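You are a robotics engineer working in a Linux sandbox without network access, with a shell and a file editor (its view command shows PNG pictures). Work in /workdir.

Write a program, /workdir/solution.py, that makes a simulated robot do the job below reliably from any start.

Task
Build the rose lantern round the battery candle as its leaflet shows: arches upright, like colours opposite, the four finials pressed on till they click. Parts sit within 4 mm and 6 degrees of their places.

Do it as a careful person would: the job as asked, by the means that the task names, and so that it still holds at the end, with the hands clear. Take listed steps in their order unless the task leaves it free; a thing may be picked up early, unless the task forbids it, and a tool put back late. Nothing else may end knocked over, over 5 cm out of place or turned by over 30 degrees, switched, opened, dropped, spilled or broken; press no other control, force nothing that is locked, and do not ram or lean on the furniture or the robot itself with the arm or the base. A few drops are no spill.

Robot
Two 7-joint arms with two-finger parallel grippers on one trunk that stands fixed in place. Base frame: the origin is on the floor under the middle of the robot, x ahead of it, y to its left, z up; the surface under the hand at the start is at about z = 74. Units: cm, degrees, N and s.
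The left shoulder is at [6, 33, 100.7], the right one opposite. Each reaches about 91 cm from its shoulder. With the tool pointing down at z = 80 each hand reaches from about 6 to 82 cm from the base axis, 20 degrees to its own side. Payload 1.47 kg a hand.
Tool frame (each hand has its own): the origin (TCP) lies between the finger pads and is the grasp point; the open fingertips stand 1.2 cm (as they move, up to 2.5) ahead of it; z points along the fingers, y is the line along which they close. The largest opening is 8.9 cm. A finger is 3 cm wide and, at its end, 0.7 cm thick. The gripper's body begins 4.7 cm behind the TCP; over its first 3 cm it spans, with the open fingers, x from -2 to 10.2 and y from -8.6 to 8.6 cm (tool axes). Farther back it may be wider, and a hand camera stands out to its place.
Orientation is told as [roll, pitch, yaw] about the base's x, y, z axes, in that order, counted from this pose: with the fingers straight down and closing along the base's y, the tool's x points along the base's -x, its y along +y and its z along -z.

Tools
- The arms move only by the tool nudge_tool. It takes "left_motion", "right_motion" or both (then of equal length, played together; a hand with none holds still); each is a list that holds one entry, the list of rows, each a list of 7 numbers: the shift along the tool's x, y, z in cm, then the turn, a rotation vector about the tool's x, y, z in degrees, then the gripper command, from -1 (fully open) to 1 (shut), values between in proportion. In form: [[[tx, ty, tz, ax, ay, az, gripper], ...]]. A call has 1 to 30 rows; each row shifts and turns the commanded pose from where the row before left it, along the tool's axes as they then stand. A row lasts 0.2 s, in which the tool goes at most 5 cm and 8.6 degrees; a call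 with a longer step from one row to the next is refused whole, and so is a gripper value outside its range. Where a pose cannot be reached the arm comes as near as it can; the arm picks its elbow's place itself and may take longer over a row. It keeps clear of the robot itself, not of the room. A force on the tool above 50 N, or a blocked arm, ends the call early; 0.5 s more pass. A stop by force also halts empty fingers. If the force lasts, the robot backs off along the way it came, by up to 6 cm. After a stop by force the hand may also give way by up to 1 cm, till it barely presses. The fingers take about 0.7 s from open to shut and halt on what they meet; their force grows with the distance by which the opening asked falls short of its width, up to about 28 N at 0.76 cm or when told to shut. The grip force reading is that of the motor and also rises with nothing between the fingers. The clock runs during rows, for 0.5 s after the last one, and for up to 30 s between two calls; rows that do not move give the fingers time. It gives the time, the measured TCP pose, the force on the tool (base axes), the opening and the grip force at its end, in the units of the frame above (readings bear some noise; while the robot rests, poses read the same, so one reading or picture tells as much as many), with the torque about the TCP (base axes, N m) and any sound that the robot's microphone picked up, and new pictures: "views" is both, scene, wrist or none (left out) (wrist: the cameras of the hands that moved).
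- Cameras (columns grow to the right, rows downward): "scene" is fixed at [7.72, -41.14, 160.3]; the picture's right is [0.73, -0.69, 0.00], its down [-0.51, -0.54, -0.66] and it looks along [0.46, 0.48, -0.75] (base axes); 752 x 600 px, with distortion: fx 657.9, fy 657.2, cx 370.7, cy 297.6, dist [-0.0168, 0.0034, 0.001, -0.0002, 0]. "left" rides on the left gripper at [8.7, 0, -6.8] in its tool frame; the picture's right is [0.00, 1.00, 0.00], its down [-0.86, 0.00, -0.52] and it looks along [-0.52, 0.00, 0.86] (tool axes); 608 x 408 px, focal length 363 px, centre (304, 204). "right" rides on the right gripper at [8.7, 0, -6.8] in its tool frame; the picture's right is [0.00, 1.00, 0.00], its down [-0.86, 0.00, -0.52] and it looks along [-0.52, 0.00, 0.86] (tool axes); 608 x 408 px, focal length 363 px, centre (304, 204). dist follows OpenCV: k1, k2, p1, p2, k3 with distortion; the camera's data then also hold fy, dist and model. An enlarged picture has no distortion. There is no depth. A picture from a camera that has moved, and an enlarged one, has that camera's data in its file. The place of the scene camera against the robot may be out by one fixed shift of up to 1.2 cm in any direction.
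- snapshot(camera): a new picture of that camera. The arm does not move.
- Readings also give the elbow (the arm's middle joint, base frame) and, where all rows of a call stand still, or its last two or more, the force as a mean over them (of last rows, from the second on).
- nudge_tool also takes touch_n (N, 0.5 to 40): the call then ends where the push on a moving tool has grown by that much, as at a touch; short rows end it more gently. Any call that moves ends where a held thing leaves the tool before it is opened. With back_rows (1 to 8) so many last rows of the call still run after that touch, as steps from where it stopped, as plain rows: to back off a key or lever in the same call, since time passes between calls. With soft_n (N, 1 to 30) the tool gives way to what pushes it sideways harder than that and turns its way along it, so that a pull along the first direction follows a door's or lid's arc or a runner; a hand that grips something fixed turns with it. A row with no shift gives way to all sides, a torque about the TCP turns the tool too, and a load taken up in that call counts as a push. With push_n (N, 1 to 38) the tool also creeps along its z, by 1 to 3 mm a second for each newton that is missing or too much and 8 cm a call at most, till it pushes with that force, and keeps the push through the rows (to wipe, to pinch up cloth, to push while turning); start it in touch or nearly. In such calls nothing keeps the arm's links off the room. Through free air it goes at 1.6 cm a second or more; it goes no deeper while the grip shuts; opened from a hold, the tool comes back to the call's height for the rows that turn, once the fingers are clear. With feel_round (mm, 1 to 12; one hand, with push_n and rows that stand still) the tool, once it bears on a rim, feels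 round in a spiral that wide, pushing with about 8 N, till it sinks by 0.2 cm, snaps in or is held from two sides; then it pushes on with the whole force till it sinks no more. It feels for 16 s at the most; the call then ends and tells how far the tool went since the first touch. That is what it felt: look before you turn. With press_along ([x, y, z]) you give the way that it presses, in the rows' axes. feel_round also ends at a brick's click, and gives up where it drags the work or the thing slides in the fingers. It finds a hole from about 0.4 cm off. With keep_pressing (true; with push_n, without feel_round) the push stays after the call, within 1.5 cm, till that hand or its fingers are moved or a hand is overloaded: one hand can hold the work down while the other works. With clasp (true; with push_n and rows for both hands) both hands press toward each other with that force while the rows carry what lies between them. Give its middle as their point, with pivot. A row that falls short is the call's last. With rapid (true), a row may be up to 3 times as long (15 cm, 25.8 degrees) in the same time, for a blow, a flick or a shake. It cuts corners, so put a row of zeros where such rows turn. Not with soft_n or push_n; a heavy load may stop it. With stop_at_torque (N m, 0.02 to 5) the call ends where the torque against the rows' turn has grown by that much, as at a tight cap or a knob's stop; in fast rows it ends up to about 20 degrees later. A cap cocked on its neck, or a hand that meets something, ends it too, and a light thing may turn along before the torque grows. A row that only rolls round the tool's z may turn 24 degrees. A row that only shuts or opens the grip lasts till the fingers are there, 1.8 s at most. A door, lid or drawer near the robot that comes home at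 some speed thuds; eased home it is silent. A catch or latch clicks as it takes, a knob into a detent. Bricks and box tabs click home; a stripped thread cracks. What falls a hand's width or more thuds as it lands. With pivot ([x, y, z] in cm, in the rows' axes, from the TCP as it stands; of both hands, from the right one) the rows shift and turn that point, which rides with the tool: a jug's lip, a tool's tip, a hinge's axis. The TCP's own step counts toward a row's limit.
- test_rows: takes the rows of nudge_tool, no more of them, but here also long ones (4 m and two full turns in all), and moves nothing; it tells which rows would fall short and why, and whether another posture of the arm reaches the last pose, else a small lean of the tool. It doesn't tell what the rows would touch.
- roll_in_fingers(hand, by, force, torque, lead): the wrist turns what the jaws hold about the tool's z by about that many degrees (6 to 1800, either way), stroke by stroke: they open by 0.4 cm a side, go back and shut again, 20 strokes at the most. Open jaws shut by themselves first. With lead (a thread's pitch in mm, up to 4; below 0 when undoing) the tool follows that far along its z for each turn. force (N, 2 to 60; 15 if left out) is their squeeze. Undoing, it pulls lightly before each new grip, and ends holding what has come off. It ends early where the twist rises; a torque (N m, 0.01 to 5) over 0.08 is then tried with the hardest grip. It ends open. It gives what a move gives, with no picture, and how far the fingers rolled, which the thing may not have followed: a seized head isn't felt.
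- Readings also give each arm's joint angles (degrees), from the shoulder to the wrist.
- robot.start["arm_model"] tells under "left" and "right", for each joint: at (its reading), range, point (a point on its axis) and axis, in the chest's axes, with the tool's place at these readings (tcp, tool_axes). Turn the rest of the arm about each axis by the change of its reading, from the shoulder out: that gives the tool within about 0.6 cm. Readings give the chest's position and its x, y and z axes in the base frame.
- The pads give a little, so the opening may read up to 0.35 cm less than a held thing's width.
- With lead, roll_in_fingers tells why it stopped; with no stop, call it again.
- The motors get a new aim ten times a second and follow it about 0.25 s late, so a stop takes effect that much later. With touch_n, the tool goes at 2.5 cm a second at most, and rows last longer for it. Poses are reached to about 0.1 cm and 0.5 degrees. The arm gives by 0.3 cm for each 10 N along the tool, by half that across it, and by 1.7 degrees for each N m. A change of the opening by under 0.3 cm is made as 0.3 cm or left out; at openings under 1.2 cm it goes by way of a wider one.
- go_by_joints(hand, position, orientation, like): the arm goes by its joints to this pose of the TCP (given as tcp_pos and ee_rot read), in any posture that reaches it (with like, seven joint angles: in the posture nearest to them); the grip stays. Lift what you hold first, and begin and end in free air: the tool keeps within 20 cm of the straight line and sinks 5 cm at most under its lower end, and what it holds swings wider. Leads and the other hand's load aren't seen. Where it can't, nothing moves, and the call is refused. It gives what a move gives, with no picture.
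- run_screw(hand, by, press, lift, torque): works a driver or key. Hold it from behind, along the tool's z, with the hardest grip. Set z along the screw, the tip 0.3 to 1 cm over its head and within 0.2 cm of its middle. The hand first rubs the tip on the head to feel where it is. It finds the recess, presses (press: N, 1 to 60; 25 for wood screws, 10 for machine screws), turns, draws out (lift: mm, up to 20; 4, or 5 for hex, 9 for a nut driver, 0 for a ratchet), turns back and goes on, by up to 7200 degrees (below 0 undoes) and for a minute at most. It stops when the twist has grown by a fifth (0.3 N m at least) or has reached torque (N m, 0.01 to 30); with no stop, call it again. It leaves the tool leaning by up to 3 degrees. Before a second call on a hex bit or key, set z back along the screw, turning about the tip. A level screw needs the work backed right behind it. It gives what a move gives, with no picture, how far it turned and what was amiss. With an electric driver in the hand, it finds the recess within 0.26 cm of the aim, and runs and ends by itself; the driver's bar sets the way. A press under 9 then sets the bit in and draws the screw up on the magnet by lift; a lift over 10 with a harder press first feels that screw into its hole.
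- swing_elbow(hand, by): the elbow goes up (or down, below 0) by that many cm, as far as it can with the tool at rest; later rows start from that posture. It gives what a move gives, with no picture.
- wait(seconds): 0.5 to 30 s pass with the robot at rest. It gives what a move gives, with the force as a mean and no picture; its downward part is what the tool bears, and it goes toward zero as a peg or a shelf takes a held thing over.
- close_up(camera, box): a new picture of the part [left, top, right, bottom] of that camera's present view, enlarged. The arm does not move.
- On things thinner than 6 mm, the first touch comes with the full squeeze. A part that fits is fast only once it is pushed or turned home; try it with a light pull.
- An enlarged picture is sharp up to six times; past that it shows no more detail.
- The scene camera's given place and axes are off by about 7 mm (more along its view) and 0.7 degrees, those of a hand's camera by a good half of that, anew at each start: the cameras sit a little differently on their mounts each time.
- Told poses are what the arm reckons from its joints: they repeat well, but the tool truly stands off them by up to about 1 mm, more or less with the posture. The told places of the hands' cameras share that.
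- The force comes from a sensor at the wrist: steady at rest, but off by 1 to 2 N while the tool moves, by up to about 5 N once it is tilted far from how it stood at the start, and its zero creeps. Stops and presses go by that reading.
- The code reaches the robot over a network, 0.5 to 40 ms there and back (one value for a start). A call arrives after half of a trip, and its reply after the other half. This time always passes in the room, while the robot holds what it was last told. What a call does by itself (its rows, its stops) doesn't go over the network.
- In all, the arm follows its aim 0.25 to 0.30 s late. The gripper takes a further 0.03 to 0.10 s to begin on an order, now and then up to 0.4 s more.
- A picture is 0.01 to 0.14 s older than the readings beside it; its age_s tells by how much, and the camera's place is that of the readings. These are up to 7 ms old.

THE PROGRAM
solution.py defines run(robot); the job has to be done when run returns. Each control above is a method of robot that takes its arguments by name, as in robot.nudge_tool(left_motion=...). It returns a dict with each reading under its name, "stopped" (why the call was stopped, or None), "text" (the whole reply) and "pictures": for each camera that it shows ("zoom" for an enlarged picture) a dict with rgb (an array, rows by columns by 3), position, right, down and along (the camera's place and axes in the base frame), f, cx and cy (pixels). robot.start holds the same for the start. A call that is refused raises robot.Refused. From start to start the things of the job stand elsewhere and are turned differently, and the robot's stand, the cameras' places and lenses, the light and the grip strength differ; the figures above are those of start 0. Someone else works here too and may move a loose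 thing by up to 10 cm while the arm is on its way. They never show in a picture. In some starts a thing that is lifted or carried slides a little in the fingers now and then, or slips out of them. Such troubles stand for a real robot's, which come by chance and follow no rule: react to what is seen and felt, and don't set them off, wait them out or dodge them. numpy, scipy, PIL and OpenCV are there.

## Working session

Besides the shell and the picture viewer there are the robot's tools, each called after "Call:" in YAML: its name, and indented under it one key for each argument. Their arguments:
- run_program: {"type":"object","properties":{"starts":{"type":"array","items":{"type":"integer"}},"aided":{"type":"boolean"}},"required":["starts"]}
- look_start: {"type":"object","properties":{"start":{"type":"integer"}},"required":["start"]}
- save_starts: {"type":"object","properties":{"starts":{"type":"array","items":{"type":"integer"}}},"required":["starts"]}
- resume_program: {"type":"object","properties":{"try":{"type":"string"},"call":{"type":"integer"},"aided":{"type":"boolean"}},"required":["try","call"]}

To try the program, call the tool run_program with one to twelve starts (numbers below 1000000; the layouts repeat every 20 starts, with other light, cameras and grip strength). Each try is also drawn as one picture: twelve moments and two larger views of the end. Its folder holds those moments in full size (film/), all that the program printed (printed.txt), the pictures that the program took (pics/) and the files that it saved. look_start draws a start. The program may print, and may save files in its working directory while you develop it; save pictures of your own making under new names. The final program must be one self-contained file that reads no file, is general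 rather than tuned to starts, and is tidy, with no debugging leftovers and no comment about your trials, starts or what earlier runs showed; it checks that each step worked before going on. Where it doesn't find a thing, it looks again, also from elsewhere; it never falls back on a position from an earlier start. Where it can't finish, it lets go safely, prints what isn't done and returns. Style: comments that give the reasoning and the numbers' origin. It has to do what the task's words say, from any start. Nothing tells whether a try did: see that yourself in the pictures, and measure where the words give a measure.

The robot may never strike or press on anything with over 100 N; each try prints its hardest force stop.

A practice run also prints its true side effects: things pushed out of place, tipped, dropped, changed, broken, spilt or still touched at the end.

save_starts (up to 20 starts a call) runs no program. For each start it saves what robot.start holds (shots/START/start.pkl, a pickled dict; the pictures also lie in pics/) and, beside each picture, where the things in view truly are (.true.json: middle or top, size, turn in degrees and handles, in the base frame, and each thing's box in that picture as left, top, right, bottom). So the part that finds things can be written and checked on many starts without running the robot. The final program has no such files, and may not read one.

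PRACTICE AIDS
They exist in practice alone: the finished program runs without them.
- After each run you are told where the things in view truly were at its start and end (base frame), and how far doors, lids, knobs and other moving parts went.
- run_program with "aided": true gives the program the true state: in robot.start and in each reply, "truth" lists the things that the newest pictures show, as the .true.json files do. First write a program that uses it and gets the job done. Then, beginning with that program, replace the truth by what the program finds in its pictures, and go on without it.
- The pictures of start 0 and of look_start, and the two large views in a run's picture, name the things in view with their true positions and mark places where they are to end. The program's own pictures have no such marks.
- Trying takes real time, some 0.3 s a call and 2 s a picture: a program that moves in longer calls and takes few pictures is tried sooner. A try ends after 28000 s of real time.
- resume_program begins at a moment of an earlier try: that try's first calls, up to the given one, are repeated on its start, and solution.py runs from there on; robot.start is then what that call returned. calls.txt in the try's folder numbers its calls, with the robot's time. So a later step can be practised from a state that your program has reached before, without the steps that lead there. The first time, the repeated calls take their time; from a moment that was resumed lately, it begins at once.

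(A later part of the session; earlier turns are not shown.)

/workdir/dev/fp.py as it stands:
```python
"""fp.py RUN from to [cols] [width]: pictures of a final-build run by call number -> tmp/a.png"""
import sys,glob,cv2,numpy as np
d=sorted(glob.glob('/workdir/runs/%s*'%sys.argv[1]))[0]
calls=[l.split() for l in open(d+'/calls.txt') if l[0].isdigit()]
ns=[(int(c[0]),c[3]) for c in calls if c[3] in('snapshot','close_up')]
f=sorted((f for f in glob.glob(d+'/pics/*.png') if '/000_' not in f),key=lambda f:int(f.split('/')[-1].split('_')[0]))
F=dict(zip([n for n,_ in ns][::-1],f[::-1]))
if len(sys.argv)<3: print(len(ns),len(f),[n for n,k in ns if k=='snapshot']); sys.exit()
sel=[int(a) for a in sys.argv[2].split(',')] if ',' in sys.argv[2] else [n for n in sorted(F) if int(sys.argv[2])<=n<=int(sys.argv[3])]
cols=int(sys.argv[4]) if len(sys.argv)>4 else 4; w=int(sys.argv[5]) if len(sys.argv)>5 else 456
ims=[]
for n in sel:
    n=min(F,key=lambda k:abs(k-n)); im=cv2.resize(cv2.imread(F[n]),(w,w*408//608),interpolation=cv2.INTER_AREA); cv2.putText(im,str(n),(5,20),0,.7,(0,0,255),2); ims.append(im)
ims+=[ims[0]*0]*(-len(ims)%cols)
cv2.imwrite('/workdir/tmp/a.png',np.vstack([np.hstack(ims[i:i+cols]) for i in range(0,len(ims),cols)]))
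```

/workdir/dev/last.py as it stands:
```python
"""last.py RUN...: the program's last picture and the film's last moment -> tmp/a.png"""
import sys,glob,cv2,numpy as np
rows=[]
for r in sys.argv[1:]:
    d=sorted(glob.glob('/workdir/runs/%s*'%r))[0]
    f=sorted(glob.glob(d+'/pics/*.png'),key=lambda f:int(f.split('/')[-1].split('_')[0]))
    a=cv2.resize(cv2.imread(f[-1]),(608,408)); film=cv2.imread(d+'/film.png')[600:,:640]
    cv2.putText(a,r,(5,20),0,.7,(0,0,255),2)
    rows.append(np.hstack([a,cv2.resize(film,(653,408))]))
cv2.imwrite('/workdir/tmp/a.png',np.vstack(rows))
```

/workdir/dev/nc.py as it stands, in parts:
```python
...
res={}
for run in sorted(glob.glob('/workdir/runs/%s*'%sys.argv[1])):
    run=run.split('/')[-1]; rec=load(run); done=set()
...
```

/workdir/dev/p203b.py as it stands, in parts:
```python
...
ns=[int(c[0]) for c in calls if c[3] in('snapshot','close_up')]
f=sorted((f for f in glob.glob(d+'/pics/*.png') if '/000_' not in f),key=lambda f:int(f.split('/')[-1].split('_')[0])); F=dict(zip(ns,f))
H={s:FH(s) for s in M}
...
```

View /workdir/tmp/b.png

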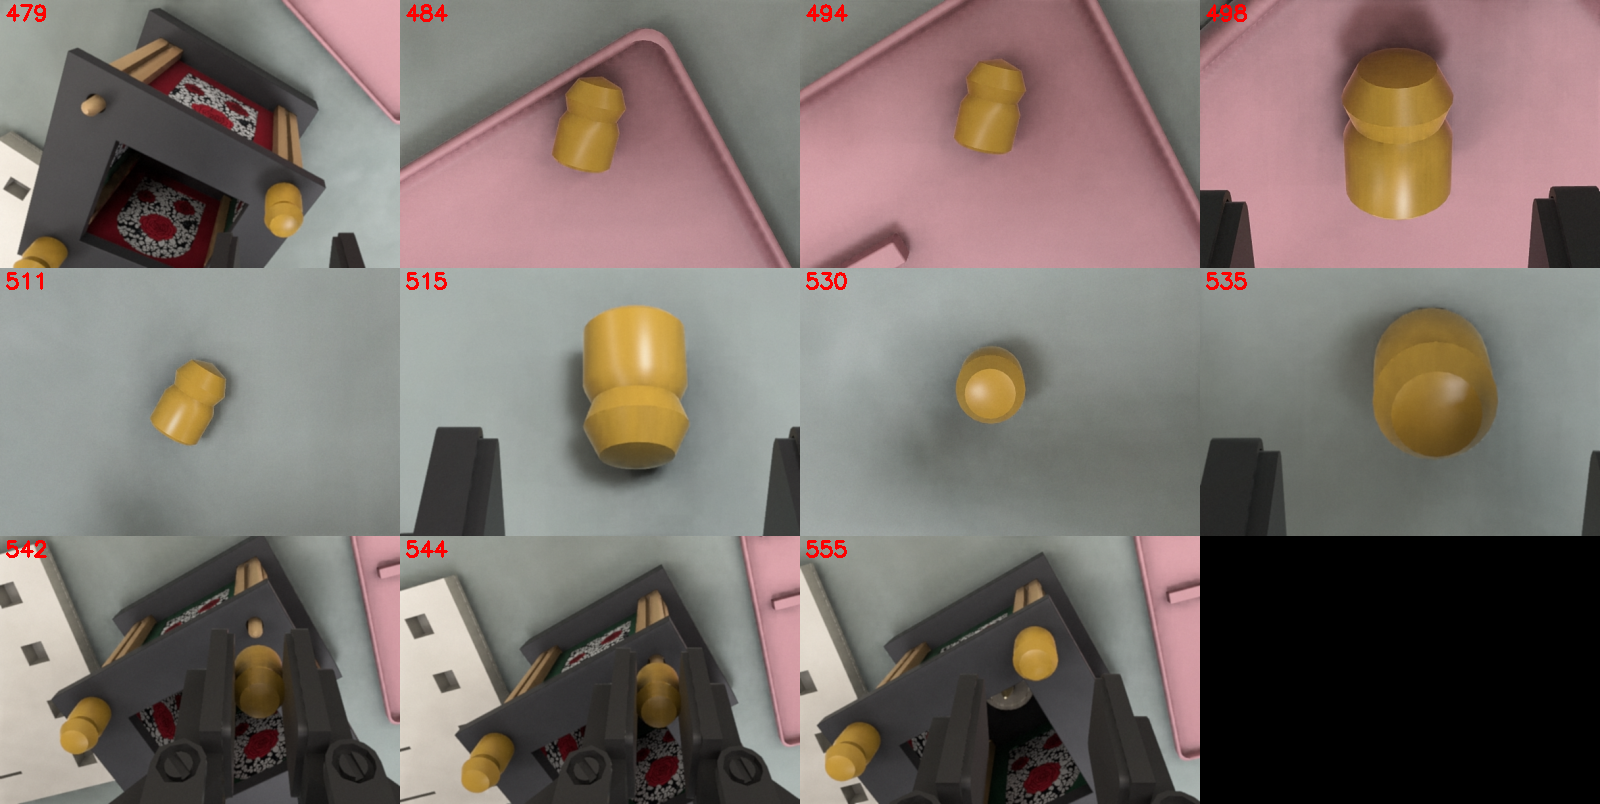

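View /workdir/tmp/a.png

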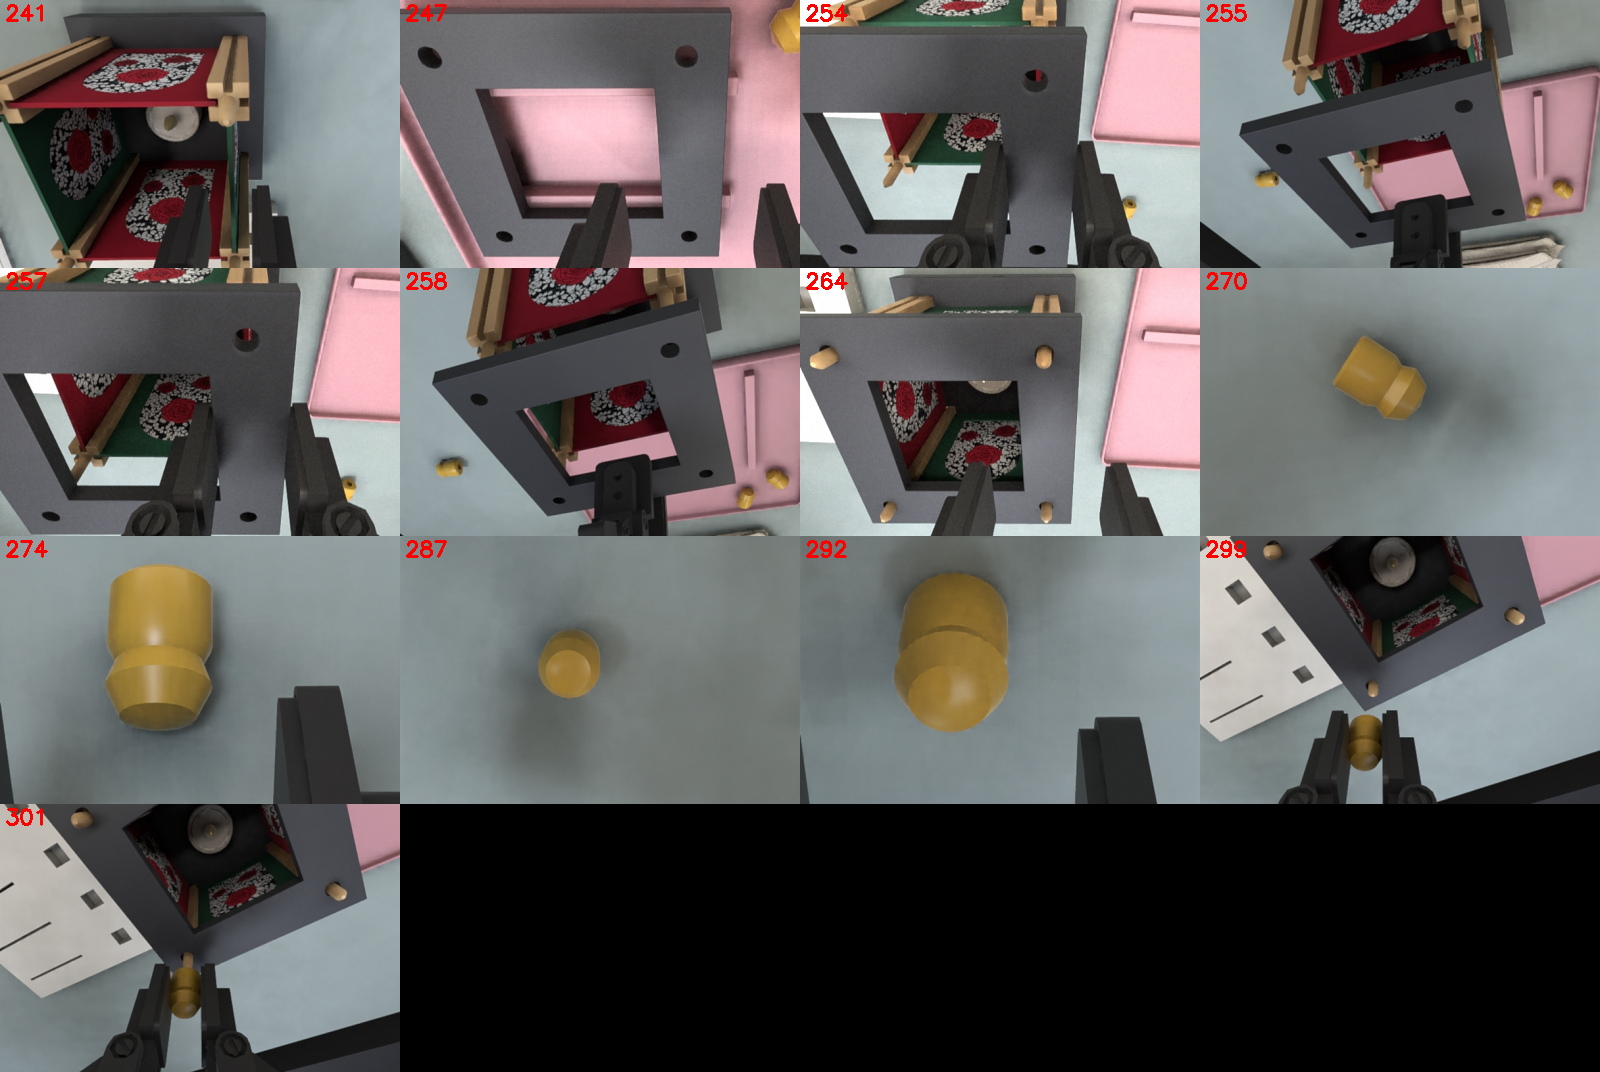

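Call:
run_program:
  starts: [400,401,402,409,410,414,415,416,417,418,419,420]

```text
start 400: the program ran to its end; ended at 991 s after 513 calls; force stops 0; side effects: none; picture: runs/054_start400/film.png
truly, at the start (base frame, cm): lantern plinth middle [50.5, -1.0, 75.2], turned -173.0 degrees; grooved post middle [50.0, 12.0, 81.3], turned -90.0 degrees; red window panel middle [50.2, 22.0, 79.5], turned -90.0 degrees; grooved post middle [55.0, 12.0, 81.3], turned -90.0 degrees; green window panel middle [55.2, 22.0, 79.5], turned -90.0 degrees; grooved post middle [60.0, 12.0, 81.3], turned -90.0 degrees; red window panel middle [60.2, 22.0, 79.5], turned -90.0 degrees; grooved post middle [65.0, 12.0, 81.3], turned -90.0 degrees; green window panel middle [65.2, 22.0, 79.5], turned -90.0 degrees; lantern crown middle [62.0, -21.8, 75.6], turned -90.0 degrees; battery candle middle [60.2, -33.3, 76.3], turned -43.0 degrees; finial middle [41.1, -23.7, 74.8], turned 119.0 degrees; finial middle [52.5, -22.8, 75.2], turned 160.0 degrees; finial middle [53.7, -31.9, 75.2], turned 35.0 degrees; finial middle [48.9, -30.6, 75.2], turned 65.0 degrees; lantern parts tray middle [58.0, -25.3, 74.6], turned -90.0 degrees
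truly, at the end (base frame, cm): lantern plinth middle [50.5, -1.0, 75.2], turned -173.0 degrees; grooved post middle [55.5, -4.9, 81.5], turned -83.0 degrees; red window panel middle [51.1, -5.5, 81.3], turned 7.0 degrees; grooved post middle [45.5, 2.9, 81.5], turned 7.0 degrees; green window panel middle [55.0, -0.5, 81.3], turned -83.0 degrees; grooved post middle [54.4, 4.0, 81.5], turned -173.0 degrees; red window panel middle [50.0, 3.5, 81.3], turned 7.0 degrees; grooved post middle [46.6, -6.0, 81.5], turned -173.0 degrees; green window panel middle [46.1, -1.6, 81.3], turned -83.0 degrees; lantern crown middle [50.6, -1.0, 86.8], turned -83.0 degrees; battery candle middle [50.6, -1.0, 77.8], turned 84.0 degrees; finial middle [45.5, 2.9, 88.5], turned 82.0 degrees; finial middle [55.6, -4.9, 88.5], turned 21.0 degrees; finial middle [46.6, -6.0, 88.5], turned 52.0 degrees; folded cream t-shirt middle [55.5, -50.4, 77.1], turned -89.0 degrees
Done: the lantern is built.

start 401: the program ran to its end; ended at 1044 s after 530 calls; force stops 0; side effects: none; picture: runs/054_start401/film.png
truly, at the start (base frame, cm): lantern plinth middle [56.1, -1.5, 75.2], turned 174.0 degrees; grooved post middle [50.0, 12.0, 81.3], turned -90.0 degrees; red window panel middle [50.2, 22.0, 79.5], turned -90.0 degrees; grooved post middle [55.0, 12.0, 81.3], turned -90.0 degrees; green window panel middle [55.2, 22.0, 79.5], turned -90.0 degrees; grooved post middle [60.0, 12.0, 81.3], turned -90.0 degrees; red window panel middle [60.2, 22.0, 79.5], turned -90.0 degrees; grooved post middle [65.0, 12.0, 81.3], turned -90.0 degrees; green window panel middle [65.2, 22.0, 79.5], turned -90.0 degrees; lantern crown middle [62.0, -21.8, 75.6],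 turned -90.0 degrees; battery candle middle [48.3, -34.0, 76.3], turned 150.0 degrees; finial middle [37.8, -17.3, 74.8], turned 144.0 degrees; finial middle [53.3, -22.8, 75.2], turned 69.0 degrees; finial middle [54.4, -31.0, 75.2], turned -90.0 degrees; finial middle [68.5, -34.0, 75.2], turned 157.0 degrees; lantern parts tray middle [58.0, -25.3, 74.6], turned -90.0 degrees
truly, at the end (base frame, cm): lantern plinth middle [56.1, -1.3, 75.2], turned 174.0 degrees; grooved post middle [51.2, -5.3, 81.5], turned -96.0 degrees; red window panel middle [60.6, -1.7, 81.3], turned -96.0 degrees; grooved post middle [52.1, 3.6, 81.5], turned -96.0 degrees; green window panel middle [55.6, -5.7, 81.3], turned -6.0 degrees; grooved post middle [61.0, 2.7, 81.5], turned -96.0 degrees; red window panel middle [51.6, -0.9, 81.3], turned -96.0 degrees; grooved post middle [60.1, -6.2, 81.5], turned -95.0 degrees; green window panel middle [56.6, 3.2, 81.3], turned -5.0 degrees; lantern crown middle [56.1, -1.2, 86.8], turned -96.0 degrees; battery candle middle [56.0, -1.3, 77.8], turned -171.0 degrees; finial middle [51.2, -5.3, 88.5], turned -88.0 degrees; finial middle [61.0, 2.7, 88.5], turned 70.0 degrees; finial middle [60.1, -6.2, 88.5], turned -49.0 degrees; finial middle [52.1, 3.6, 88.5], turned 71.0 degrees; folded cream t-shirt middle [55.5, -50.4, 77.1], turned -89.0 degrees
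Looking again: the candle slipped out of the fingers.
Done: the lantern is built.

start 402: the program ran to its end; ended at 1258 s after 625 calls; force stops 0; side effects: none; picture: runs/054_start402/film.png
truly, at the start (base frame, cm): lantern plinth middle [51.2, -7.8, 75.2], turned -28.0 degrees; grooved post middle [50.0, 7.0, 81.3], turned -90.0 degrees; red window panel middle [50.2, 17.0, 79.5], turned -90.0 degrees; grooved post middle [55.0, 7.0, 81.3], turned -90.0 degrees; green window panel middle [55.2, 17.0, 79.5], turned -90.0 degrees; grooved post middle [60.0, 7.0, 81.3], turned -90.0 degrees; red window panel middle [60.2, 17.0, 79.5], turned -90.0 degrees; grooved post middle [65.0, 7.0, 81.3], turned -90.0 degrees; green window panel middle [65.2, 17.0, 79.5], turned -90.0 degrees; lantern crown middle [62.0, -26.8, 75.6], turned -90.0 degrees; battery candle middle [59.3, -38.7, 76.3], turned -112.0 degrees; finial middle [48.0, -21.9, 75.2], turned 21.0 degrees; finial middle [54.7, -40.2, 75.2], turned 65.0 degrees; finial middle [66.7, -39.2, 75.2], turned 104.0 degrees; finial middle [47.5, -32.1, 75.2], turned 6.0 degrees; lantern parts tray middle [58.0, -30.3, 74.6], turned -90.0 degrees
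truly, at the end (base frame, cm): lantern plinth middle [51.2, -7.8, 75.2], turned -28.0 degrees; grooved post middle [53.0, -13.9, 81.5], turned -118.0 degrees; red window panel middle [55.2, -9.9, 81.3], turned -118.0 degrees; grooved post middle [45.1, -9.7, 81.5], turned -29.0 degrees; green window panel middle [53.3, -3.9, 81.3], turned -28.0 degrees; grooved post middle [49.3, -1.8, 81.5], turned -118.0 degrees; red window panel middle [47.2, -5.8, 81.3], turned -118.0 degrees; grooved post middle [57.3, -6.0, 81.5], turned -119.0 degrees; green window panel middle [49.1, -11.9, 81.3], turned -28.0 degrees; lantern crown middle [51.2, -7.8, 86.8], turned -28.0 degrees; battery candle middle [51.3, -7.8, 77.8], turned -21.0 degrees; finial middle [57.3, -6.0, 88.5], turned 106.0 degrees; finial middle [45.1, -9.7, 88.5], turned -75.0 degrees; finial middle [53.1, -13.9, 88.5], turned -103.0 degrees; finial middle [49.3, -1.8, 88.5], turned 167.0 degrees; folded cream t-shirt middle [55.5, -55.4, 77.1], turned -89.0 degrees
Looking again: the candle isn't where it was seen.
Done: the lantern is built.

start 409: the program ran to its end; ended at 1203 s after 609 calls; force stops 0; side effects: none; picture: runs/054_start409/film.png
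truly, at the start (base frame, cm): lantern plinth middle [70.1, -14.0, 75.2], turned 78.0 degrees; grooved post middle [60.0, 2.0, 81.3], turned -90.0 degrees; red window panel middle [60.2, 12.0, 79.5], turned -90.0 degrees; grooved post middle [65.0, 2.0, 81.3], turned -90.0 degrees; green window panel middle [65.2, 12.0, 79.5], turned -90.0 degrees; grooved post middle [70.0, 2.0, 81.3], turned -90.0 degrees; red window panel middle [70.2, 12.0, 79.5], turned -90.0 degrees; grooved post middle [75.0, 2.0, 81.3], turned -90.0 degrees; green window panel middle [75.2, 12.0, 79.5], turned -90.0 degrees; lantern crown middle [72.0, -31.8, 75.6], turned -90.0 degrees; battery candle middle [78.3, -44.6, 76.3], turned -146.0 degrees; finial middle [63.4, -26.1, 75.2], turned -125.0 degrees; finial middle [73.0, -42.8, 75.2], turned 15.0 degrees; finial middle [65.6, -45.0, 75.2], turned 46.0 degrees; finial middle [64.5, -41.6, 75.2], turned 26.0 degrees; panel rack middle [67.5, 8.0, 75.0], turned -90.0 degrees
truly, at the end (base frame, cm): lantern plinth middle [70.1, -14.0, 75.2], turned 78.0 degrees; grooved post middle [73.6, -19.4, 81.5], turned -102.0 degrees; red window panel middle [65.7, -13.1, 81.3], turned -102.0 degrees; grooved post middle [64.8, -17.5, 81.5], turned -102.0 degrees; green window panel middle [69.3, -18.5, 81.3], turned 168.0 degrees; grooved post middle [75.4, -10.6, 81.5], turned -102.0 degrees; red window panel middle [74.6, -15.0, 81.3], turned -102.0 degrees; grooved post middle [66.6, -8.7, 81.5], turned -101.0 degrees; green window panel middle [71.1, -9.7, 81.3], turned -12.0 degrees; lantern crown middle [70.1, -14.0, 86.8], turned -102.0 degrees; battery candle middle [70.2, -14.0, 77.8], turned -158.0 degrees; finial middle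 [64.8, -17.5, 88.5], turned 35.0 degrees; finial middle [75.4, -10.6, 88.5], turned -87.0 degrees; finial middle [73.6, -19.4, 88.5], turned -88.0 degrees; finial middle [66.6, -8.7, 88.5], turned 35.0 degrees
Looking again: the post slipped out of the fingers.
Looking again: the finial isn't where it was seen.
Done: the lantern is built.

start 410: the program ran to its end; ended at 1131 s after 581 calls; force stops 0; side effects: none; picture: runs/054_start410/film.png
truly, at the start (base frame, cm): lantern plinth middle [62.8, -2.1, 75.2], turned 67.0 degrees; grooved post middle [59.5, 13.0, 81.3], turned -95.0 degrees; red window panel middle [60.6, 23.0, 79.5], turned -95.0 degrees; grooved post middle [64.5, 12.6, 81.3], turned -95.0 degrees; green window panel middle [65.6, 22.5, 79.5], turned -95.0 degrees; grooved post middle [69.5, 12.2, 81.3], turned -95.0 degrees; red window panel middle [70.6, 22.1, 79.5], turned -95.0 degrees; grooved post middle [74.5, 11.7, 81.3], turned -95.0 degrees; green window panel middle [75.5, 21.7, 79.5], turned -95.0 degrees; lantern crown middle [72.0, -21.8, 75.6], turned -90.0 degrees; battery candle middle [74.7, -34.2, 76.3], turned 101.0 degrees; finial middle [47.9, -13.1, 74.8], turned 130.0 degrees; finial middle [57.7, -23.0, 75.2], turned -133.0 degrees; finial middle [64.3, -35.4, 75.2], turned 23.0 degrees; finial middle [59.9, -26.9, 75.2], turned 42.0 degrees; lantern parts tray middle [68.0, -25.3, 74.6], turned -90.0 degrees
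truly, at the end (base frame, cm): lantern plinth middle [62.8, -2.1, 75.2], turned 67.0 degrees; grooved post middle [68.7, 0.2, 81.5], turned -113.0 degrees; red window panel middle [67.0, -3.9, 81.3], turned -113.0 degrees; grooved post middle [60.4, 3.8, 81.5], turned -113.0 degrees; green window panel middle [64.6, 2.1, 81.3], turned -23.0 degrees; grooved post middle [56.9, -4.5, 81.5], turned -113.0 degrees; red window panel middle [58.8, -0.3, 81.3], turned -113.0 degrees; grooved post middle [65.2, -8.0, 81.5], turned -114.0 degrees; green window panel middle [61.1, -6.3, 81.3], turned -23.0 degrees; lantern crown middle [62.8, -2.1, 86.8], turned -23.0 degrees; battery candle middle [62.9, -2.1, 77.8], turned -133.0 degrees; finial middle [56.9, -4.5, 88.5], turned 55.0 degrees; finial middle [60.4, 3.8, 88.5], turned -39.0 degrees; finial middle [68.7, 0.3, 88.5], turned 112.0 degrees; finial middle [65.2, -8.0, 88.5], turned -71.0 degrees; folded cream t-shirt middle [65.5, -50.4, 77.1], turned -89.0 degrees
Looking again: the crown slipped out of the fingers.
Done: the lantern is built.

start 414: the program ran to its end; ended at 1014 s after 535 calls; force stops 0; side effects: none; picture: runs/054_start414/film.png
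truly, at the start (base frame, cm): lantern plinth middle [64.8, 2.0, 75.2], turned -52.0 degrees; grooved post middle [55.0, 17.0, 81.3], turned -90.0 degrees; red window panel middle [55.2, 27.0, 79.5], turned -90.0 degrees; grooved post middle [60.0, 17.0, 81.3], turned -90.0 degrees; green window panel middle [60.2, 27.0, 79.5], turned -90.0 degrees; grooved post middle [65.0, 17.0, 81.3], turned -90.0 degrees; red window panel middle [65.2, 27.0, 79.5], turned -90.0 degrees; grooved post middle [70.0, 17.0, 81.3], turned -90.0 degrees; green window panel middle [70.2, 27.0, 79.5], turned -90.0 degrees; lantern crown middle [67.0, -16.8, 75.6], turned -90.0 degrees; battery candle middle [56.1, -29.2, 76.3], turned -14.0 degrees; finial middle [46.7, -6.0, 74.8], turned -151.0 degrees; finial middle [56.0, -20.9, 75.2], turned 171.0 degrees; finial middle [72.5, -29.3, 75.2], turned 141.0 degrees; finial middle [72.8, -25.8, 75.2], turned 85.0 degrees; lantern parts tray middle [63.0, -20.3, 74.6], turned -90.0 degrees
truly, at the end (base frame, cm): lantern plinth middle [64.9, 2.1, 75.2], turned -52.0 degrees; grooved post middle [64.1, -4.2, 81.5], turned -142.0 degrees; red window panel middle [61.4, -0.7, 81.3], turned -52.0 degrees; grooved post middle [71.2, 1.3, 81.5], turned -142.0 degrees; green window panel middle [62.1, 5.6, 81.3], turned 38.0 degrees; grooved post middle [58.6, 2.9, 81.5], turned -142.0 degrees; red window panel middle [68.4, 4.8, 81.3], turned -52.0 degrees; grooved post middle [65.7, 8.4, 81.5], turned -142.0 degrees; green window panel middle [67.6, -1.5, 81.3], turned 38.0 degrees; lantern crown middle [64.9, 2.1, 86.8], turned -52.0 degrees; battery candle middle [64.9, 2.1, 77.8], turned -65.0 degrees; finial middle [58.6, 2.9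, 88.5], turned -83.0 degrees; finial middle [65.7, 8.4, 88.5], turned 116.0 degrees; finial middle [64.1, -4.2, 88.5], turned 172.0 degrees; finial middle [71.1, 1.3, 88.5], turned 114.0 degrees; folded cream t-shirt middle [60.5, -45.4, 77.1], turned -89.0 degrees
Done: the lantern is built.

start 415: the program ran to its end; ended at 965 s after 498 calls; force stops 0; side effects: none; picture: runs/054_start415/film.png
truly, at the start (base frame, cm): lantern plinth middle [62.4, -1.2, 75.2], turned -90.0 degrees; grooved post middle [55.0, 12.0, 81.3], turned -90.0 degrees; red window panel middle [55.2, 22.0, 79.5], turned -90.0 degrees; grooved post middle [60.0, 12.0, 81.3], turned -90.0 degrees; green window panel middle [60.2, 22.0, 79.5], turned -90.0 degrees; grooved post middle [65.0, 12.0, 81.3], turned -90.0 degrees; red window panel middle [65.2, 22.0, 79.5], turned -90.0 degrees; grooved post middle [70.0, 12.0, 81.3], turned -90.0 degrees; green window panel middle [70.2, 22.0, 79.5], turned -90.0 degrees; lantern crown middle [67.0, -21.8, 75.6], turned -90.0 degrees; battery candle middle [67.0, -32.5, 76.3], turned -90.0 degrees; finial middle [46.5, -11.5, 74.8], turned 102.0 degrees; finial middle [55.5, -22.8, 75.6], turned -90.0 degrees; finial middle [56.4, -30.8, 75.2], turned -172.0 degrees; finial middle [59.3, -34.5, 75.2], turned 13.0 degrees; lantern parts tray middle [63.0, -25.3, 74.6], turned -90.0 degrees
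truly, at the end (base frame, cm): lantern plinth middle [62.4, -1.2, 75.2], turned -90.0 degrees; grooved post middle [66.9, -5.7, 81.5], turned -90.0 degrees; red window panel middle [62.5, 3.3, 81.3], turned 0.0 degrees; grooved post middle [57.9, 3.4, 81.5], turned -90.0 degrees; green window panel middle [57.9, -1.1, 81.3], turned -90.0 degrees; grooved post middle [66.9, 3.3, 81.5], turned -90.0 degrees; red window panel middle [62.4, -5.7, 81.3], turned 0.0 degrees; grooved post middle [57.8, -5.6, 81.5], turned -90.0 degrees; green window panel middle [66.9, -1.2, 81.3], turned -90.0 degrees; lantern crown middle [62.4, -1.1, 86.8], turned -90.0 degrees; battery candle middle [62.4, -1.1, 77.8], turned -120.0 degrees; finial middle [57.9, 3.4, 88.5], turned 89.0 degrees; finial middle [57.8, -5.7, 88.5], turned -60.0 degrees; finial middle [66.9, -5.7, 88.5], turned -107.0 degrees; finial middle [67.0, 3.4, 88.5], turned 77.0 degrees; folded cream t-shirt middle [60.5, -50.4, 77.1], turned -89.0 degrees
Done: the lantern is built.

start 416: the program ran to its end; ended at 1165 s after 592 calls; force stops 0; side effects: none; picture: runs/054_start416/film.png
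truly, at the start (base frame, cm): lantern plinth middle [63.9, -11.9, 75.2], turned -173.0 degrees; grooved post middle [50.0, 2.0, 81.3], turned -90.0 degrees; red window panel middle [50.2, 12.0, 79.5], turned -90.0 degrees; grooved post middle [55.0, 2.0, 81.3], turned -90.0 degrees; green window panel middle [55.2, 12.0, 79.5], turned -90.0 degrees; grooved post middle [60.0, 2.0, 81.3], turned -90.0 degrees; red window panel middle [60.2, 12.0, 79.5], turned -90.0 degrees; grooved post middle [65.0, 2.0, 81.3], turned -90.0 degrees; green window panel middle [65.2, 12.0, 79.5], turned -90.0 degrees; lantern crown middle [62.0, -31.8, 75.6], turned -90.0 degrees; battery candle middle [49.3, -33.5, 76.3], turned -47.0 degrees; finial middle [40.6, -22.6, 74.8], turned 133.0 degrees; finial middle [51.1, -40.5, 75.2], turned 33.0 degrees; finial middle [54.2, -44.7, 75.2], turned 4.0 degrees; finial middle [55.0, -41.2, 75.2], turned 67.0 degrees; panel rack middle [57.5, 8.0, 75.0], turned -90.0 degrees
truly, at the end (base frame, cm): lantern plinth middle [63.9, -11.9, 75.2], turned -173.0 degrees; grooved post middle [68.9, -15.8, 81.5], turned -173.0 degrees; red window panel middle [68.4, -11.4, 81.3], turned -83.0 degrees; grooved post middle [60.0, -16.9, 81.5], turned -83.0 degrees; green window panel middle [63.3, -7.5, 81.3], turned -173.0 degrees; grooved post middle [58.9, -8.0, 81.5], turned -82.0 degrees; red window panel middle [59.5, -12.5, 81.3], turned -83.0 degrees; grooved post middle [67.8, -6.9, 81.5], turned -83.0 degrees; green window panel middle [64.5, -16.4, 81.3], turned -173.0 degrees; lantern crown middle [63.9, -11.9, 86.8], turned -83.0 degrees; battery candle middle [64.0, -11.9, 77.8], turned -40.0 degrees; finial middle [60.0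, -16.9, 88.5], turned 56.0 degrees; finial middle [58.9, -8.0, 88.5], turned -35.0 degrees; finial middle [68.9, -15.8, 88.5], turned -129.0 degrees; finial middle [67.8, -7.0, 88.5], turned -99.0 degrees; folded cream t-shirt middle [55.5, -60.4, 77.1], turned -89.0 degrees
Looking again: the finial isn't where it was seen.
Done: the lantern is built.

start 417: the program ran to its end; ended at 1197 s after 610 calls; force stops 0; side effects: none; picture: runs/054_start417/film.png
truly, at the start (base frame, cm): lantern plinth middle [61.4, 2.2, 75.2], turned -77.0 degrees; grooved post middle [55.0, 17.0, 81.3], turned -90.0 degrees; red window panel middle [55.2, 27.0, 79.5], turned -90.0 degrees; grooved post middle [60.0, 17.0, 81.3], turned -90.0 degrees; green window panel middle [60.2, 27.0, 79.5], turned -90.0 degrees; grooved post middle [65.0, 17.0, 81.3], turned -90.0 degrees; red window panel middle [65.2, 27.0, 79.5], turned -90.0 degrees; grooved post middle [70.0, 17.0, 81.3], turned -90.0 degrees; green window panel middle [70.2, 27.0, 79.5], turned -90.0 degrees; lantern crown middle [67.0, -16.8, 75.6], turned -90.0 degrees; battery candle middle [56.8, -27.0, 76.3], turned -95.0 degrees; finial middle [42.5, -14.4, 74.8], turned -149.0 degrees; finial middle [52.8, -21.9, 75.2], turned 48.0 degrees; finial middle [74.0, -28.9, 75.2], turned 46.0 degrees; finial middle [55.0, -17.5, 75.2], turned 63.0 degrees; panel rack middle [62.5, 23.0, 75.0], turned -90.0 degrees
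truly, at the end (base frame, cm): lantern plinth middle [61.3, 2.3, 75.2], turned -76.0 degrees; grooved post middle [55.9, 5.6, 81.5], turned -76.0 degrees; red window panel middle [62.5, -2.2, 81.3], turned 13.0 degrees; grooved post middle [66.8, -1.1, 81.5], turned -76.0 degrees; green window panel middle [65.8, 3.3, 81.3], turned -76.0 degrees; grooved post middle [64.7, 7.7, 81.5], turned -76.0 degrees; red window panel middle [60.3, 6.6, 81.3], turned 14.0 degrees; grooved post middle [58.0, -3.2, 81.5], turned -166.0 degrees; green window panel middle [57.0, 1.2, 81.3], turned -77.0 degrees; lantern crown middle [61.4, 2.2, 86.8], turned -76.0 degrees; battery candle middle [61.4, 2.3, 77.8], turned -52.0 degrees; finial middle [58.0, -3.2, 88.5], turned -119.0 degrees; finial middle [64.6, 7.7, 88.5], turned -92.0 degrees; finial middle [66.8, -1.1, 88.5], turned -91.0 degrees; folded cream t-shirt middle [60.5, -45.4, 77.1], turned -89.0 degrees; folded cream t-shirt middle [61.5, -45.0, 75.0], turned -91.0 degrees
Looking again: the finial isn't where it was seen.
Done: the lantern is built.

start 418: the program ran to its end; ended at 1138 s after 588 calls; force stops 0; side effects: none; picture: runs/054_start418/film.png
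truly, at the start (base frame, cm): lantern plinth middle [60.2, 7.4, 75.2], turned -19.0 degrees; grooved post middle [50.0, 22.0, 81.3], turned -90.0 degrees; red window panel middle [50.2, 32.0, 79.5], turned -90.0 degrees; grooved post middle [55.0, 22.0, 81.3], turned -90.0 degrees; green window panel middle [55.2, 32.0, 79.5], turned -90.0 degrees; grooved post middle [60.0, 22.0, 81.3], turned -90.0 degrees; red window panel middle [60.2, 32.0, 79.5], turned -90.0 degrees; grooved post middle [65.0, 22.0, 81.3], turned -90.0 degrees; green window panel middle [65.2, 32.0, 79.5], turned -90.0 degrees; lantern crown middle [62.0, -11.8, 75.6], turned -90.0 degrees; battery candle middle [48.2, -23.2, 76.3], turned -115.0 degrees; finial middle [41.5, -14.6, 74.8], turned 74.0 degrees; finial middle [53.6, -16.1, 75.2], turned 163.0 degrees; finial middle [56.5, -25.1, 75.2], turned -100.0 degrees; finial middle [67.5, -24.7, 75.2], turned 149.0 degrees; panel rack middle [57.5, 28.0, 75.0], turned -90.0 degrees
truly, at the end (base frame, cm): lantern plinth middle [60.2, 7.5, 75.2], turned -19.0 degrees; grooved post middle [57.4, 13.2, 81.5], turned -109.0 degrees; red window panel middle [64.5, 6.0, 81.3], turned -109.0 degrees; grooved post middle [63.0, 1.8, 81.5], turned -108.0 degrees; green window panel middle [61.7, 11.7, 81.3], turned -19.0 degrees; grooved post middle [65.9, 10.3, 81.5], turned -109.0 degrees; red window panel middle [55.9, 8.9, 81.3], turned -109.0 degrees; grooved post middle [54.5, 4.7, 81.5], turned -109.0 degrees; green window panel middle [58.9, 3.2, 81.3], turned -19.0 degrees; lantern crown middle [60.3, 7.5, 86.8], turned -109.0 degrees; battery candle middle [60.3, 7.5, 77.8], turned -33.0 degrees; finial middle [57.4, 13.2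, 88.5], turned -36.0 degrees; finial middle [65.9, 10.3, 88.5], turned 117.0 degrees; finial middle [63.0, 1.8, 88.5], turned -2.0 degrees; finial middle [54.5, 4.6, 88.5], turned 117.0 degrees; folded cream t-shirt middle [55.5, -40.5, 77.1], turned -89.0 degrees
Looking again: the candle isn't where it was seen.
Done: the lantern is built.

start 419: the program ran to its end; ended at 1087 s after 556 calls; force stops 0; side effects: none; picture: runs/054_start419/film.png
truly, at the start (base frame, cm): lantern plinth middle [63.8, 7.5, 75.2], turned 172.0 degrees; grooved post middle [50.0, 22.0, 81.3], turned -90.0 degrees; red window panel middle [50.2, 32.0, 79.5], turned -90.0 degrees; grooved post middle [55.0, 22.0, 81.3], turned -90.0 degrees; green window panel middle [55.2, 32.0, 79.5], turned -90.0 degrees; grooved post middle [60.0, 22.0, 81.3], turned -90.0 degrees; red window panel middle [60.2, 32.0, 79.5], turned -90.0 degrees; grooved post middle [65.0, 22.0, 81.3], turned -90.0 degrees; green window panel middle [65.2, 32.0, 79.5], turned -90.0 degrees; lantern crown middle [62.0, -11.8, 75.6], turned -90.0 degrees; battery candle middle [63.0, -24.5, 76.3], turned 144.0 degrees; finial middle [36.0, -14.8, 74.8], turned -13.0 degrees; finial middle [77.7, -27.9, 74.8], turned -116.0 degrees; finial middle [47.3, -20.2, 75.2], turned -117.0 degrees; finial middle [53.2, -13.0, 75.2], turned -88.0 degrees; lantern parts tray middle [58.0, -15.3, 74.6], turned -90.0 degrees
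truly, at the end (base frame, cm): lantern plinth middle [63.7, 7.4, 75.2], turned 172.0 degrees; grooved post middle [68.8, 11.3, 81.5], turned -98.0 degrees; red window panel middle [59.3, 8.1, 81.3], turned -98.0 degrees; grooved post middle [67.6, 2.4, 81.5], turned -98.0 degrees; green window panel middle [64.4, 11.9, 81.3], turned -8.0 degrees; grooved post middle [59.9, 12.5, 81.5], turned -98.0 degrees; red window panel middle [68.2, 6.8, 81.3], turned -98.0 degrees; grooved post middle [58.7, 3.5, 81.5], turned -97.0 degrees; green window panel middle [63.2, 3.0, 81.3], turned -8.0 degrees; lantern crown middle [63.8, 7.5, 86.8], turned -98.0 degrees; battery candle middle [63.8, 7.5, 77.8], turned 107.0 degrees; finial middle [59.9, 12.5, 88.5], turned 37.0 degrees; finial middle [58.7, 3.6, 88.5], turned -50.0 degrees; finial middle [67.6, 2.4, 88.5], turned -84.0 degrees; finial middle [68.8, 11.3, 88.5], turned 37.0 degrees; folded cream t-shirt middle [55.5, -40.5, 77.1], turned -89.0 degrees
Done: the lantern is built.

start 420: the program ran to its end; ended at 1071 s after 538 calls; force stops 0; side effects: none; picture: runs/054_start420/film.png
truly, at the start (base frame, cm): lantern plinth middle [50.5, -1.0, 75.2], turned -173.0 degrees; grooved post middle [50.0, 12.0, 81.3], turned -90.0 degrees; red window panel middle [50.2, 22.0, 79.5], turned -90.0 degrees; grooved post middle [55.0, 12.0, 81.3], turned -90.0 degrees; green window panel middle [55.2, 22.0, 79.5], turned -90.0 degrees; grooved post middle [60.0, 12.0, 81.3], turned -90.0 degrees; red window panel middle [60.2, 22.0, 79.5], turned -90.0 degrees; grooved post middle [65.0, 12.0, 81.3], turned -90.0 degrees; green window panel middle [65.2, 22.0, 79.5], turned -90.0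 degrees; lantern crown middle [62.0, -21.8, 75.6], turned -90.0 degrees; battery candle middle [60.2, -33.3, 76.3], turned -43.0 degrees; finial middle [41.1, -23.7, 74.8], turned 119.0 degrees; finial middle [52.5, -22.8, 75.2], turned 160.0 degrees; finial middle [53.7, -31.9, 75.2], turned 35.0 degrees; finial middle [48.9, -30.6, 75.2], turned 65.0 degrees; panel rack middle [57.5, 18.0, 75.0], turned -90.0 degrees
truly, at the end (base frame, cm): lantern plinth middle [50.5, -1.0, 75.2], turned -173.0 degrees; grooved post middle [46.6, -6.0, 81.5], turned -173.0 degrees; red window panel middle [51.1, -5.5, 81.3], turned 7.0 degrees; grooved post middle [54.4, 4.0, 81.5], turned -83.0 degrees; green window panel middle [54.9, -0.5, 81.3], turned -83.0 degrees; grooved post middle [55.5, -4.9, 81.5], turned -173.0 degrees; red window panel middle [50.0, 3.5, 81.3], turned 7.0 degrees; grooved post middle [45.5, 2.9, 81.5], turned -83.0 degrees; green window panel middle [46.1, -1.6, 81.3], turned -83.0 degrees; lantern crown middle [50.5, -1.1, 86.8], turned 7.0 degrees; battery candle middle [50.6, -1.0, 77.8], turned 84.0 degrees; finial middle [55.5, -4.9, 88.5], turned 20.0 degrees; finial middle [46.6, -6.0, 88.5], turned 52.0 degrees; folded cream t-shirt middle [55.5, -50.4, 77.1], turned -89.0 degrees; folded cream t-shirt middle [56.5, -50.0, 75.0], turned -91.0 degrees
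Looking again: the crown slipped out of the fingers.
Done: the lantern is built.
```

```bash
cd /workdir && cmp solution.py final_v49.py && cmp solution.py runs/054_start420/solution.py && python dev/last.py 054_start400 054_start417 054_start420; for r in 054_start400 054_start417 054_start420; do python dev/fp.py $r; tail -1 runs/$r/calls.txt; done; grep -n "snap\|click" solution.py | head -40
```

```text
103 103 [8, 10, 12, 15, 17, 19, 63, 82, 84, 145, 147, 166, 191, 215, 218, 239, 242]
513 990.5 s go_by_joints
121 121 [8, 10, 12, 15, 17, 19, 63, 121, 123, 165, 168, 190, 193, 215, 218, 238, 241, 310, 312, 314, 316, 319, 321, 323, 325, 359, 425, 427]
588 1197.0 s go_by_joints
112 112 [8, 10, 12, 15, 17, 19, 61, 80, 82, 154, 157, 179, 203, 206, 227, 256, 258, 260, 262, 266, 268, 270, 272]
538 1070.6 s go_by_joints
338:        """Presses straight down from a touch, 4 N harder in each step till it clicks, and eases off again."""
339:        start, idle, clicks = self.aim, self.reading("ft_force"), self.cell.clicks
346:            if self.cell.clicks > clicks or stopped or spent:
486:            return View(self.robot.snapshot(camera=self.side)["pictures"][self.side], self, self.cell.hands)
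1371:        self.robot, self.reply, self.clicks = robot, robot.start, 0
1380:        self.clicks += any(sound in str(reply.get("heard")) for sound in ("snap", "click"))
1859:        clicks, awkward = self.clicks, shape in (*PANELS, CROWN) or hand.held not in STANDING_GRIPS[shape]
1872:        # One more picture. If that leaves a doubt, or a finial hasn't clicked, the part gets a close look next.
1876:        if self.clicks > clicks if shape is FINIAL else share > 0.5 and self.seat_of(part):
1966:    silent = 0                               # finials that were pressed without a click
2077:                clicks, part.pose = self.clicks, self.plinth.pose @ seat
2080:                    self.silent += self.clicks == clicks
2172:        left = [NAMES[shape] for shape in self.to_do()] + ["a finial's click"] * self.silent
```

View /workdir/tmp/a.png

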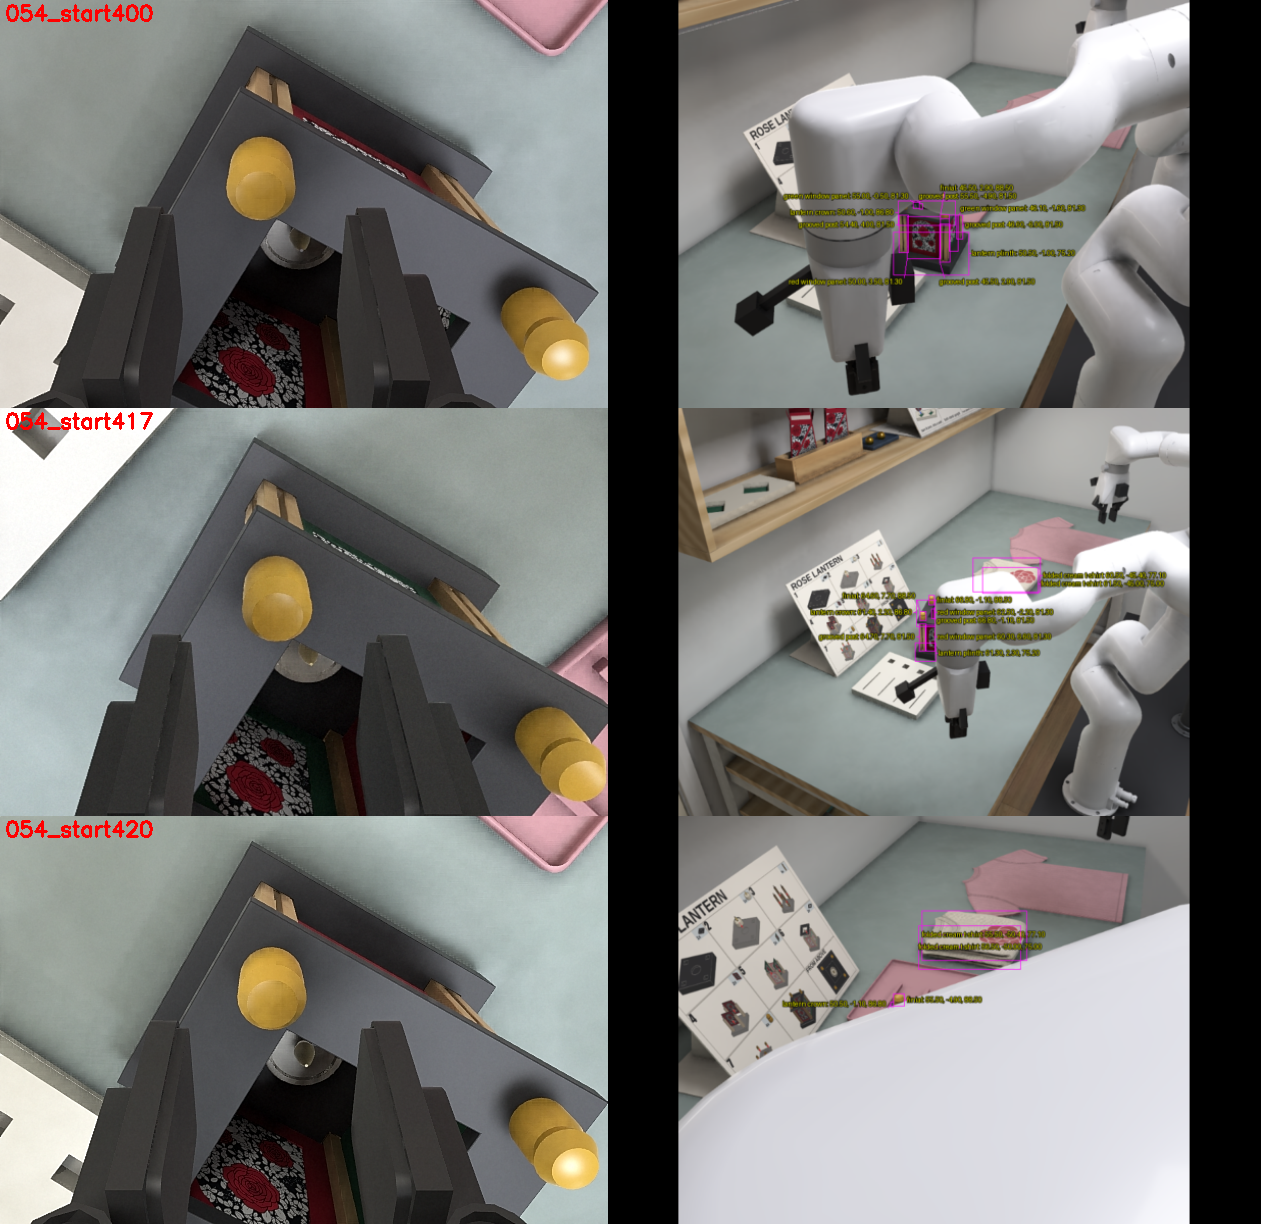

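```bash
cd /workdir && cat > dev/fin4.py <<'E'
"""fin4.py RUN...: late wrist pictures with the dark crown in view -> tmp/a.png"""
import sys,glob,cv2,numpy as np
rows=[]
for r in sys.argv[1:]:
    d=sorted(glob.glob('/workdir/runs/%s*'%r))[0]
    f=sorted(glob.glob(d+'/pics/*.png'),key=lambda f:int(f.split('/')[-1].split('_')[0]))
    keep=[]
    for p in f:
        im=cv2.resize(cv2.imread(p),(400,268),interpolation=cv2.INTER_AREA); h=cv2.cvtColor(im,cv2.COLOR_BGR2HSV)
        red=(((h[...,0]<6)|(h[...,0]>168))&(h[...,1]>150)).mean(); gold=((h[...,0]>15)&(h[...,0]<28)&(h[...,1]>140)).mean()
        keep.append((p,im,red>0.001 and gold>0.003 and (h[...,2]<110).mean()>0.3))
    last=[k for i,k in enumerate(keep) if k[2] and (i+1==len(keep) or not keep[i+1][2])][-4:]
    for p,im,_ in last: cv2.putText(im,r[4:]+' '+p.split('/')[-1][:3],(5,20),0,.6,(0,0,255),2)
    ims=[k[1] for k in last]; ims+=[ims[0]*0]*(4-len(ims)); rows.append(np.hstack(ims))
cv2.imwrite('/workdir/tmp/a.png',np.vstack(rows))
E
python dev/fin4.py 054_start400 054_start417 054_start420 053_start1037; sed -n 2160,2179p solution.py
```

```text
                for hand in self.hands:
                    hand.shunned = []

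    def finish(self):
        """Puts back what is still held, takes the hands away and tells how things stand."""
        for _ in range(3):
            with contextlib.suppress(Trouble, self.robot.Refused):
                for hand in self.hands:
                    if hand.load:
                        self.put_aside(hand)
                self.get_clear()
                break
        left = [NAMES[shape] for shape in self.to_do()] + ["a finial's click"] * self.silent
        print("Not done: " + ", ".join(left) + "." if left else "Done: the lantern is built.")


def run(robot):
    builder = Builder(robot)
    builder.build()
    builder.finish()
```

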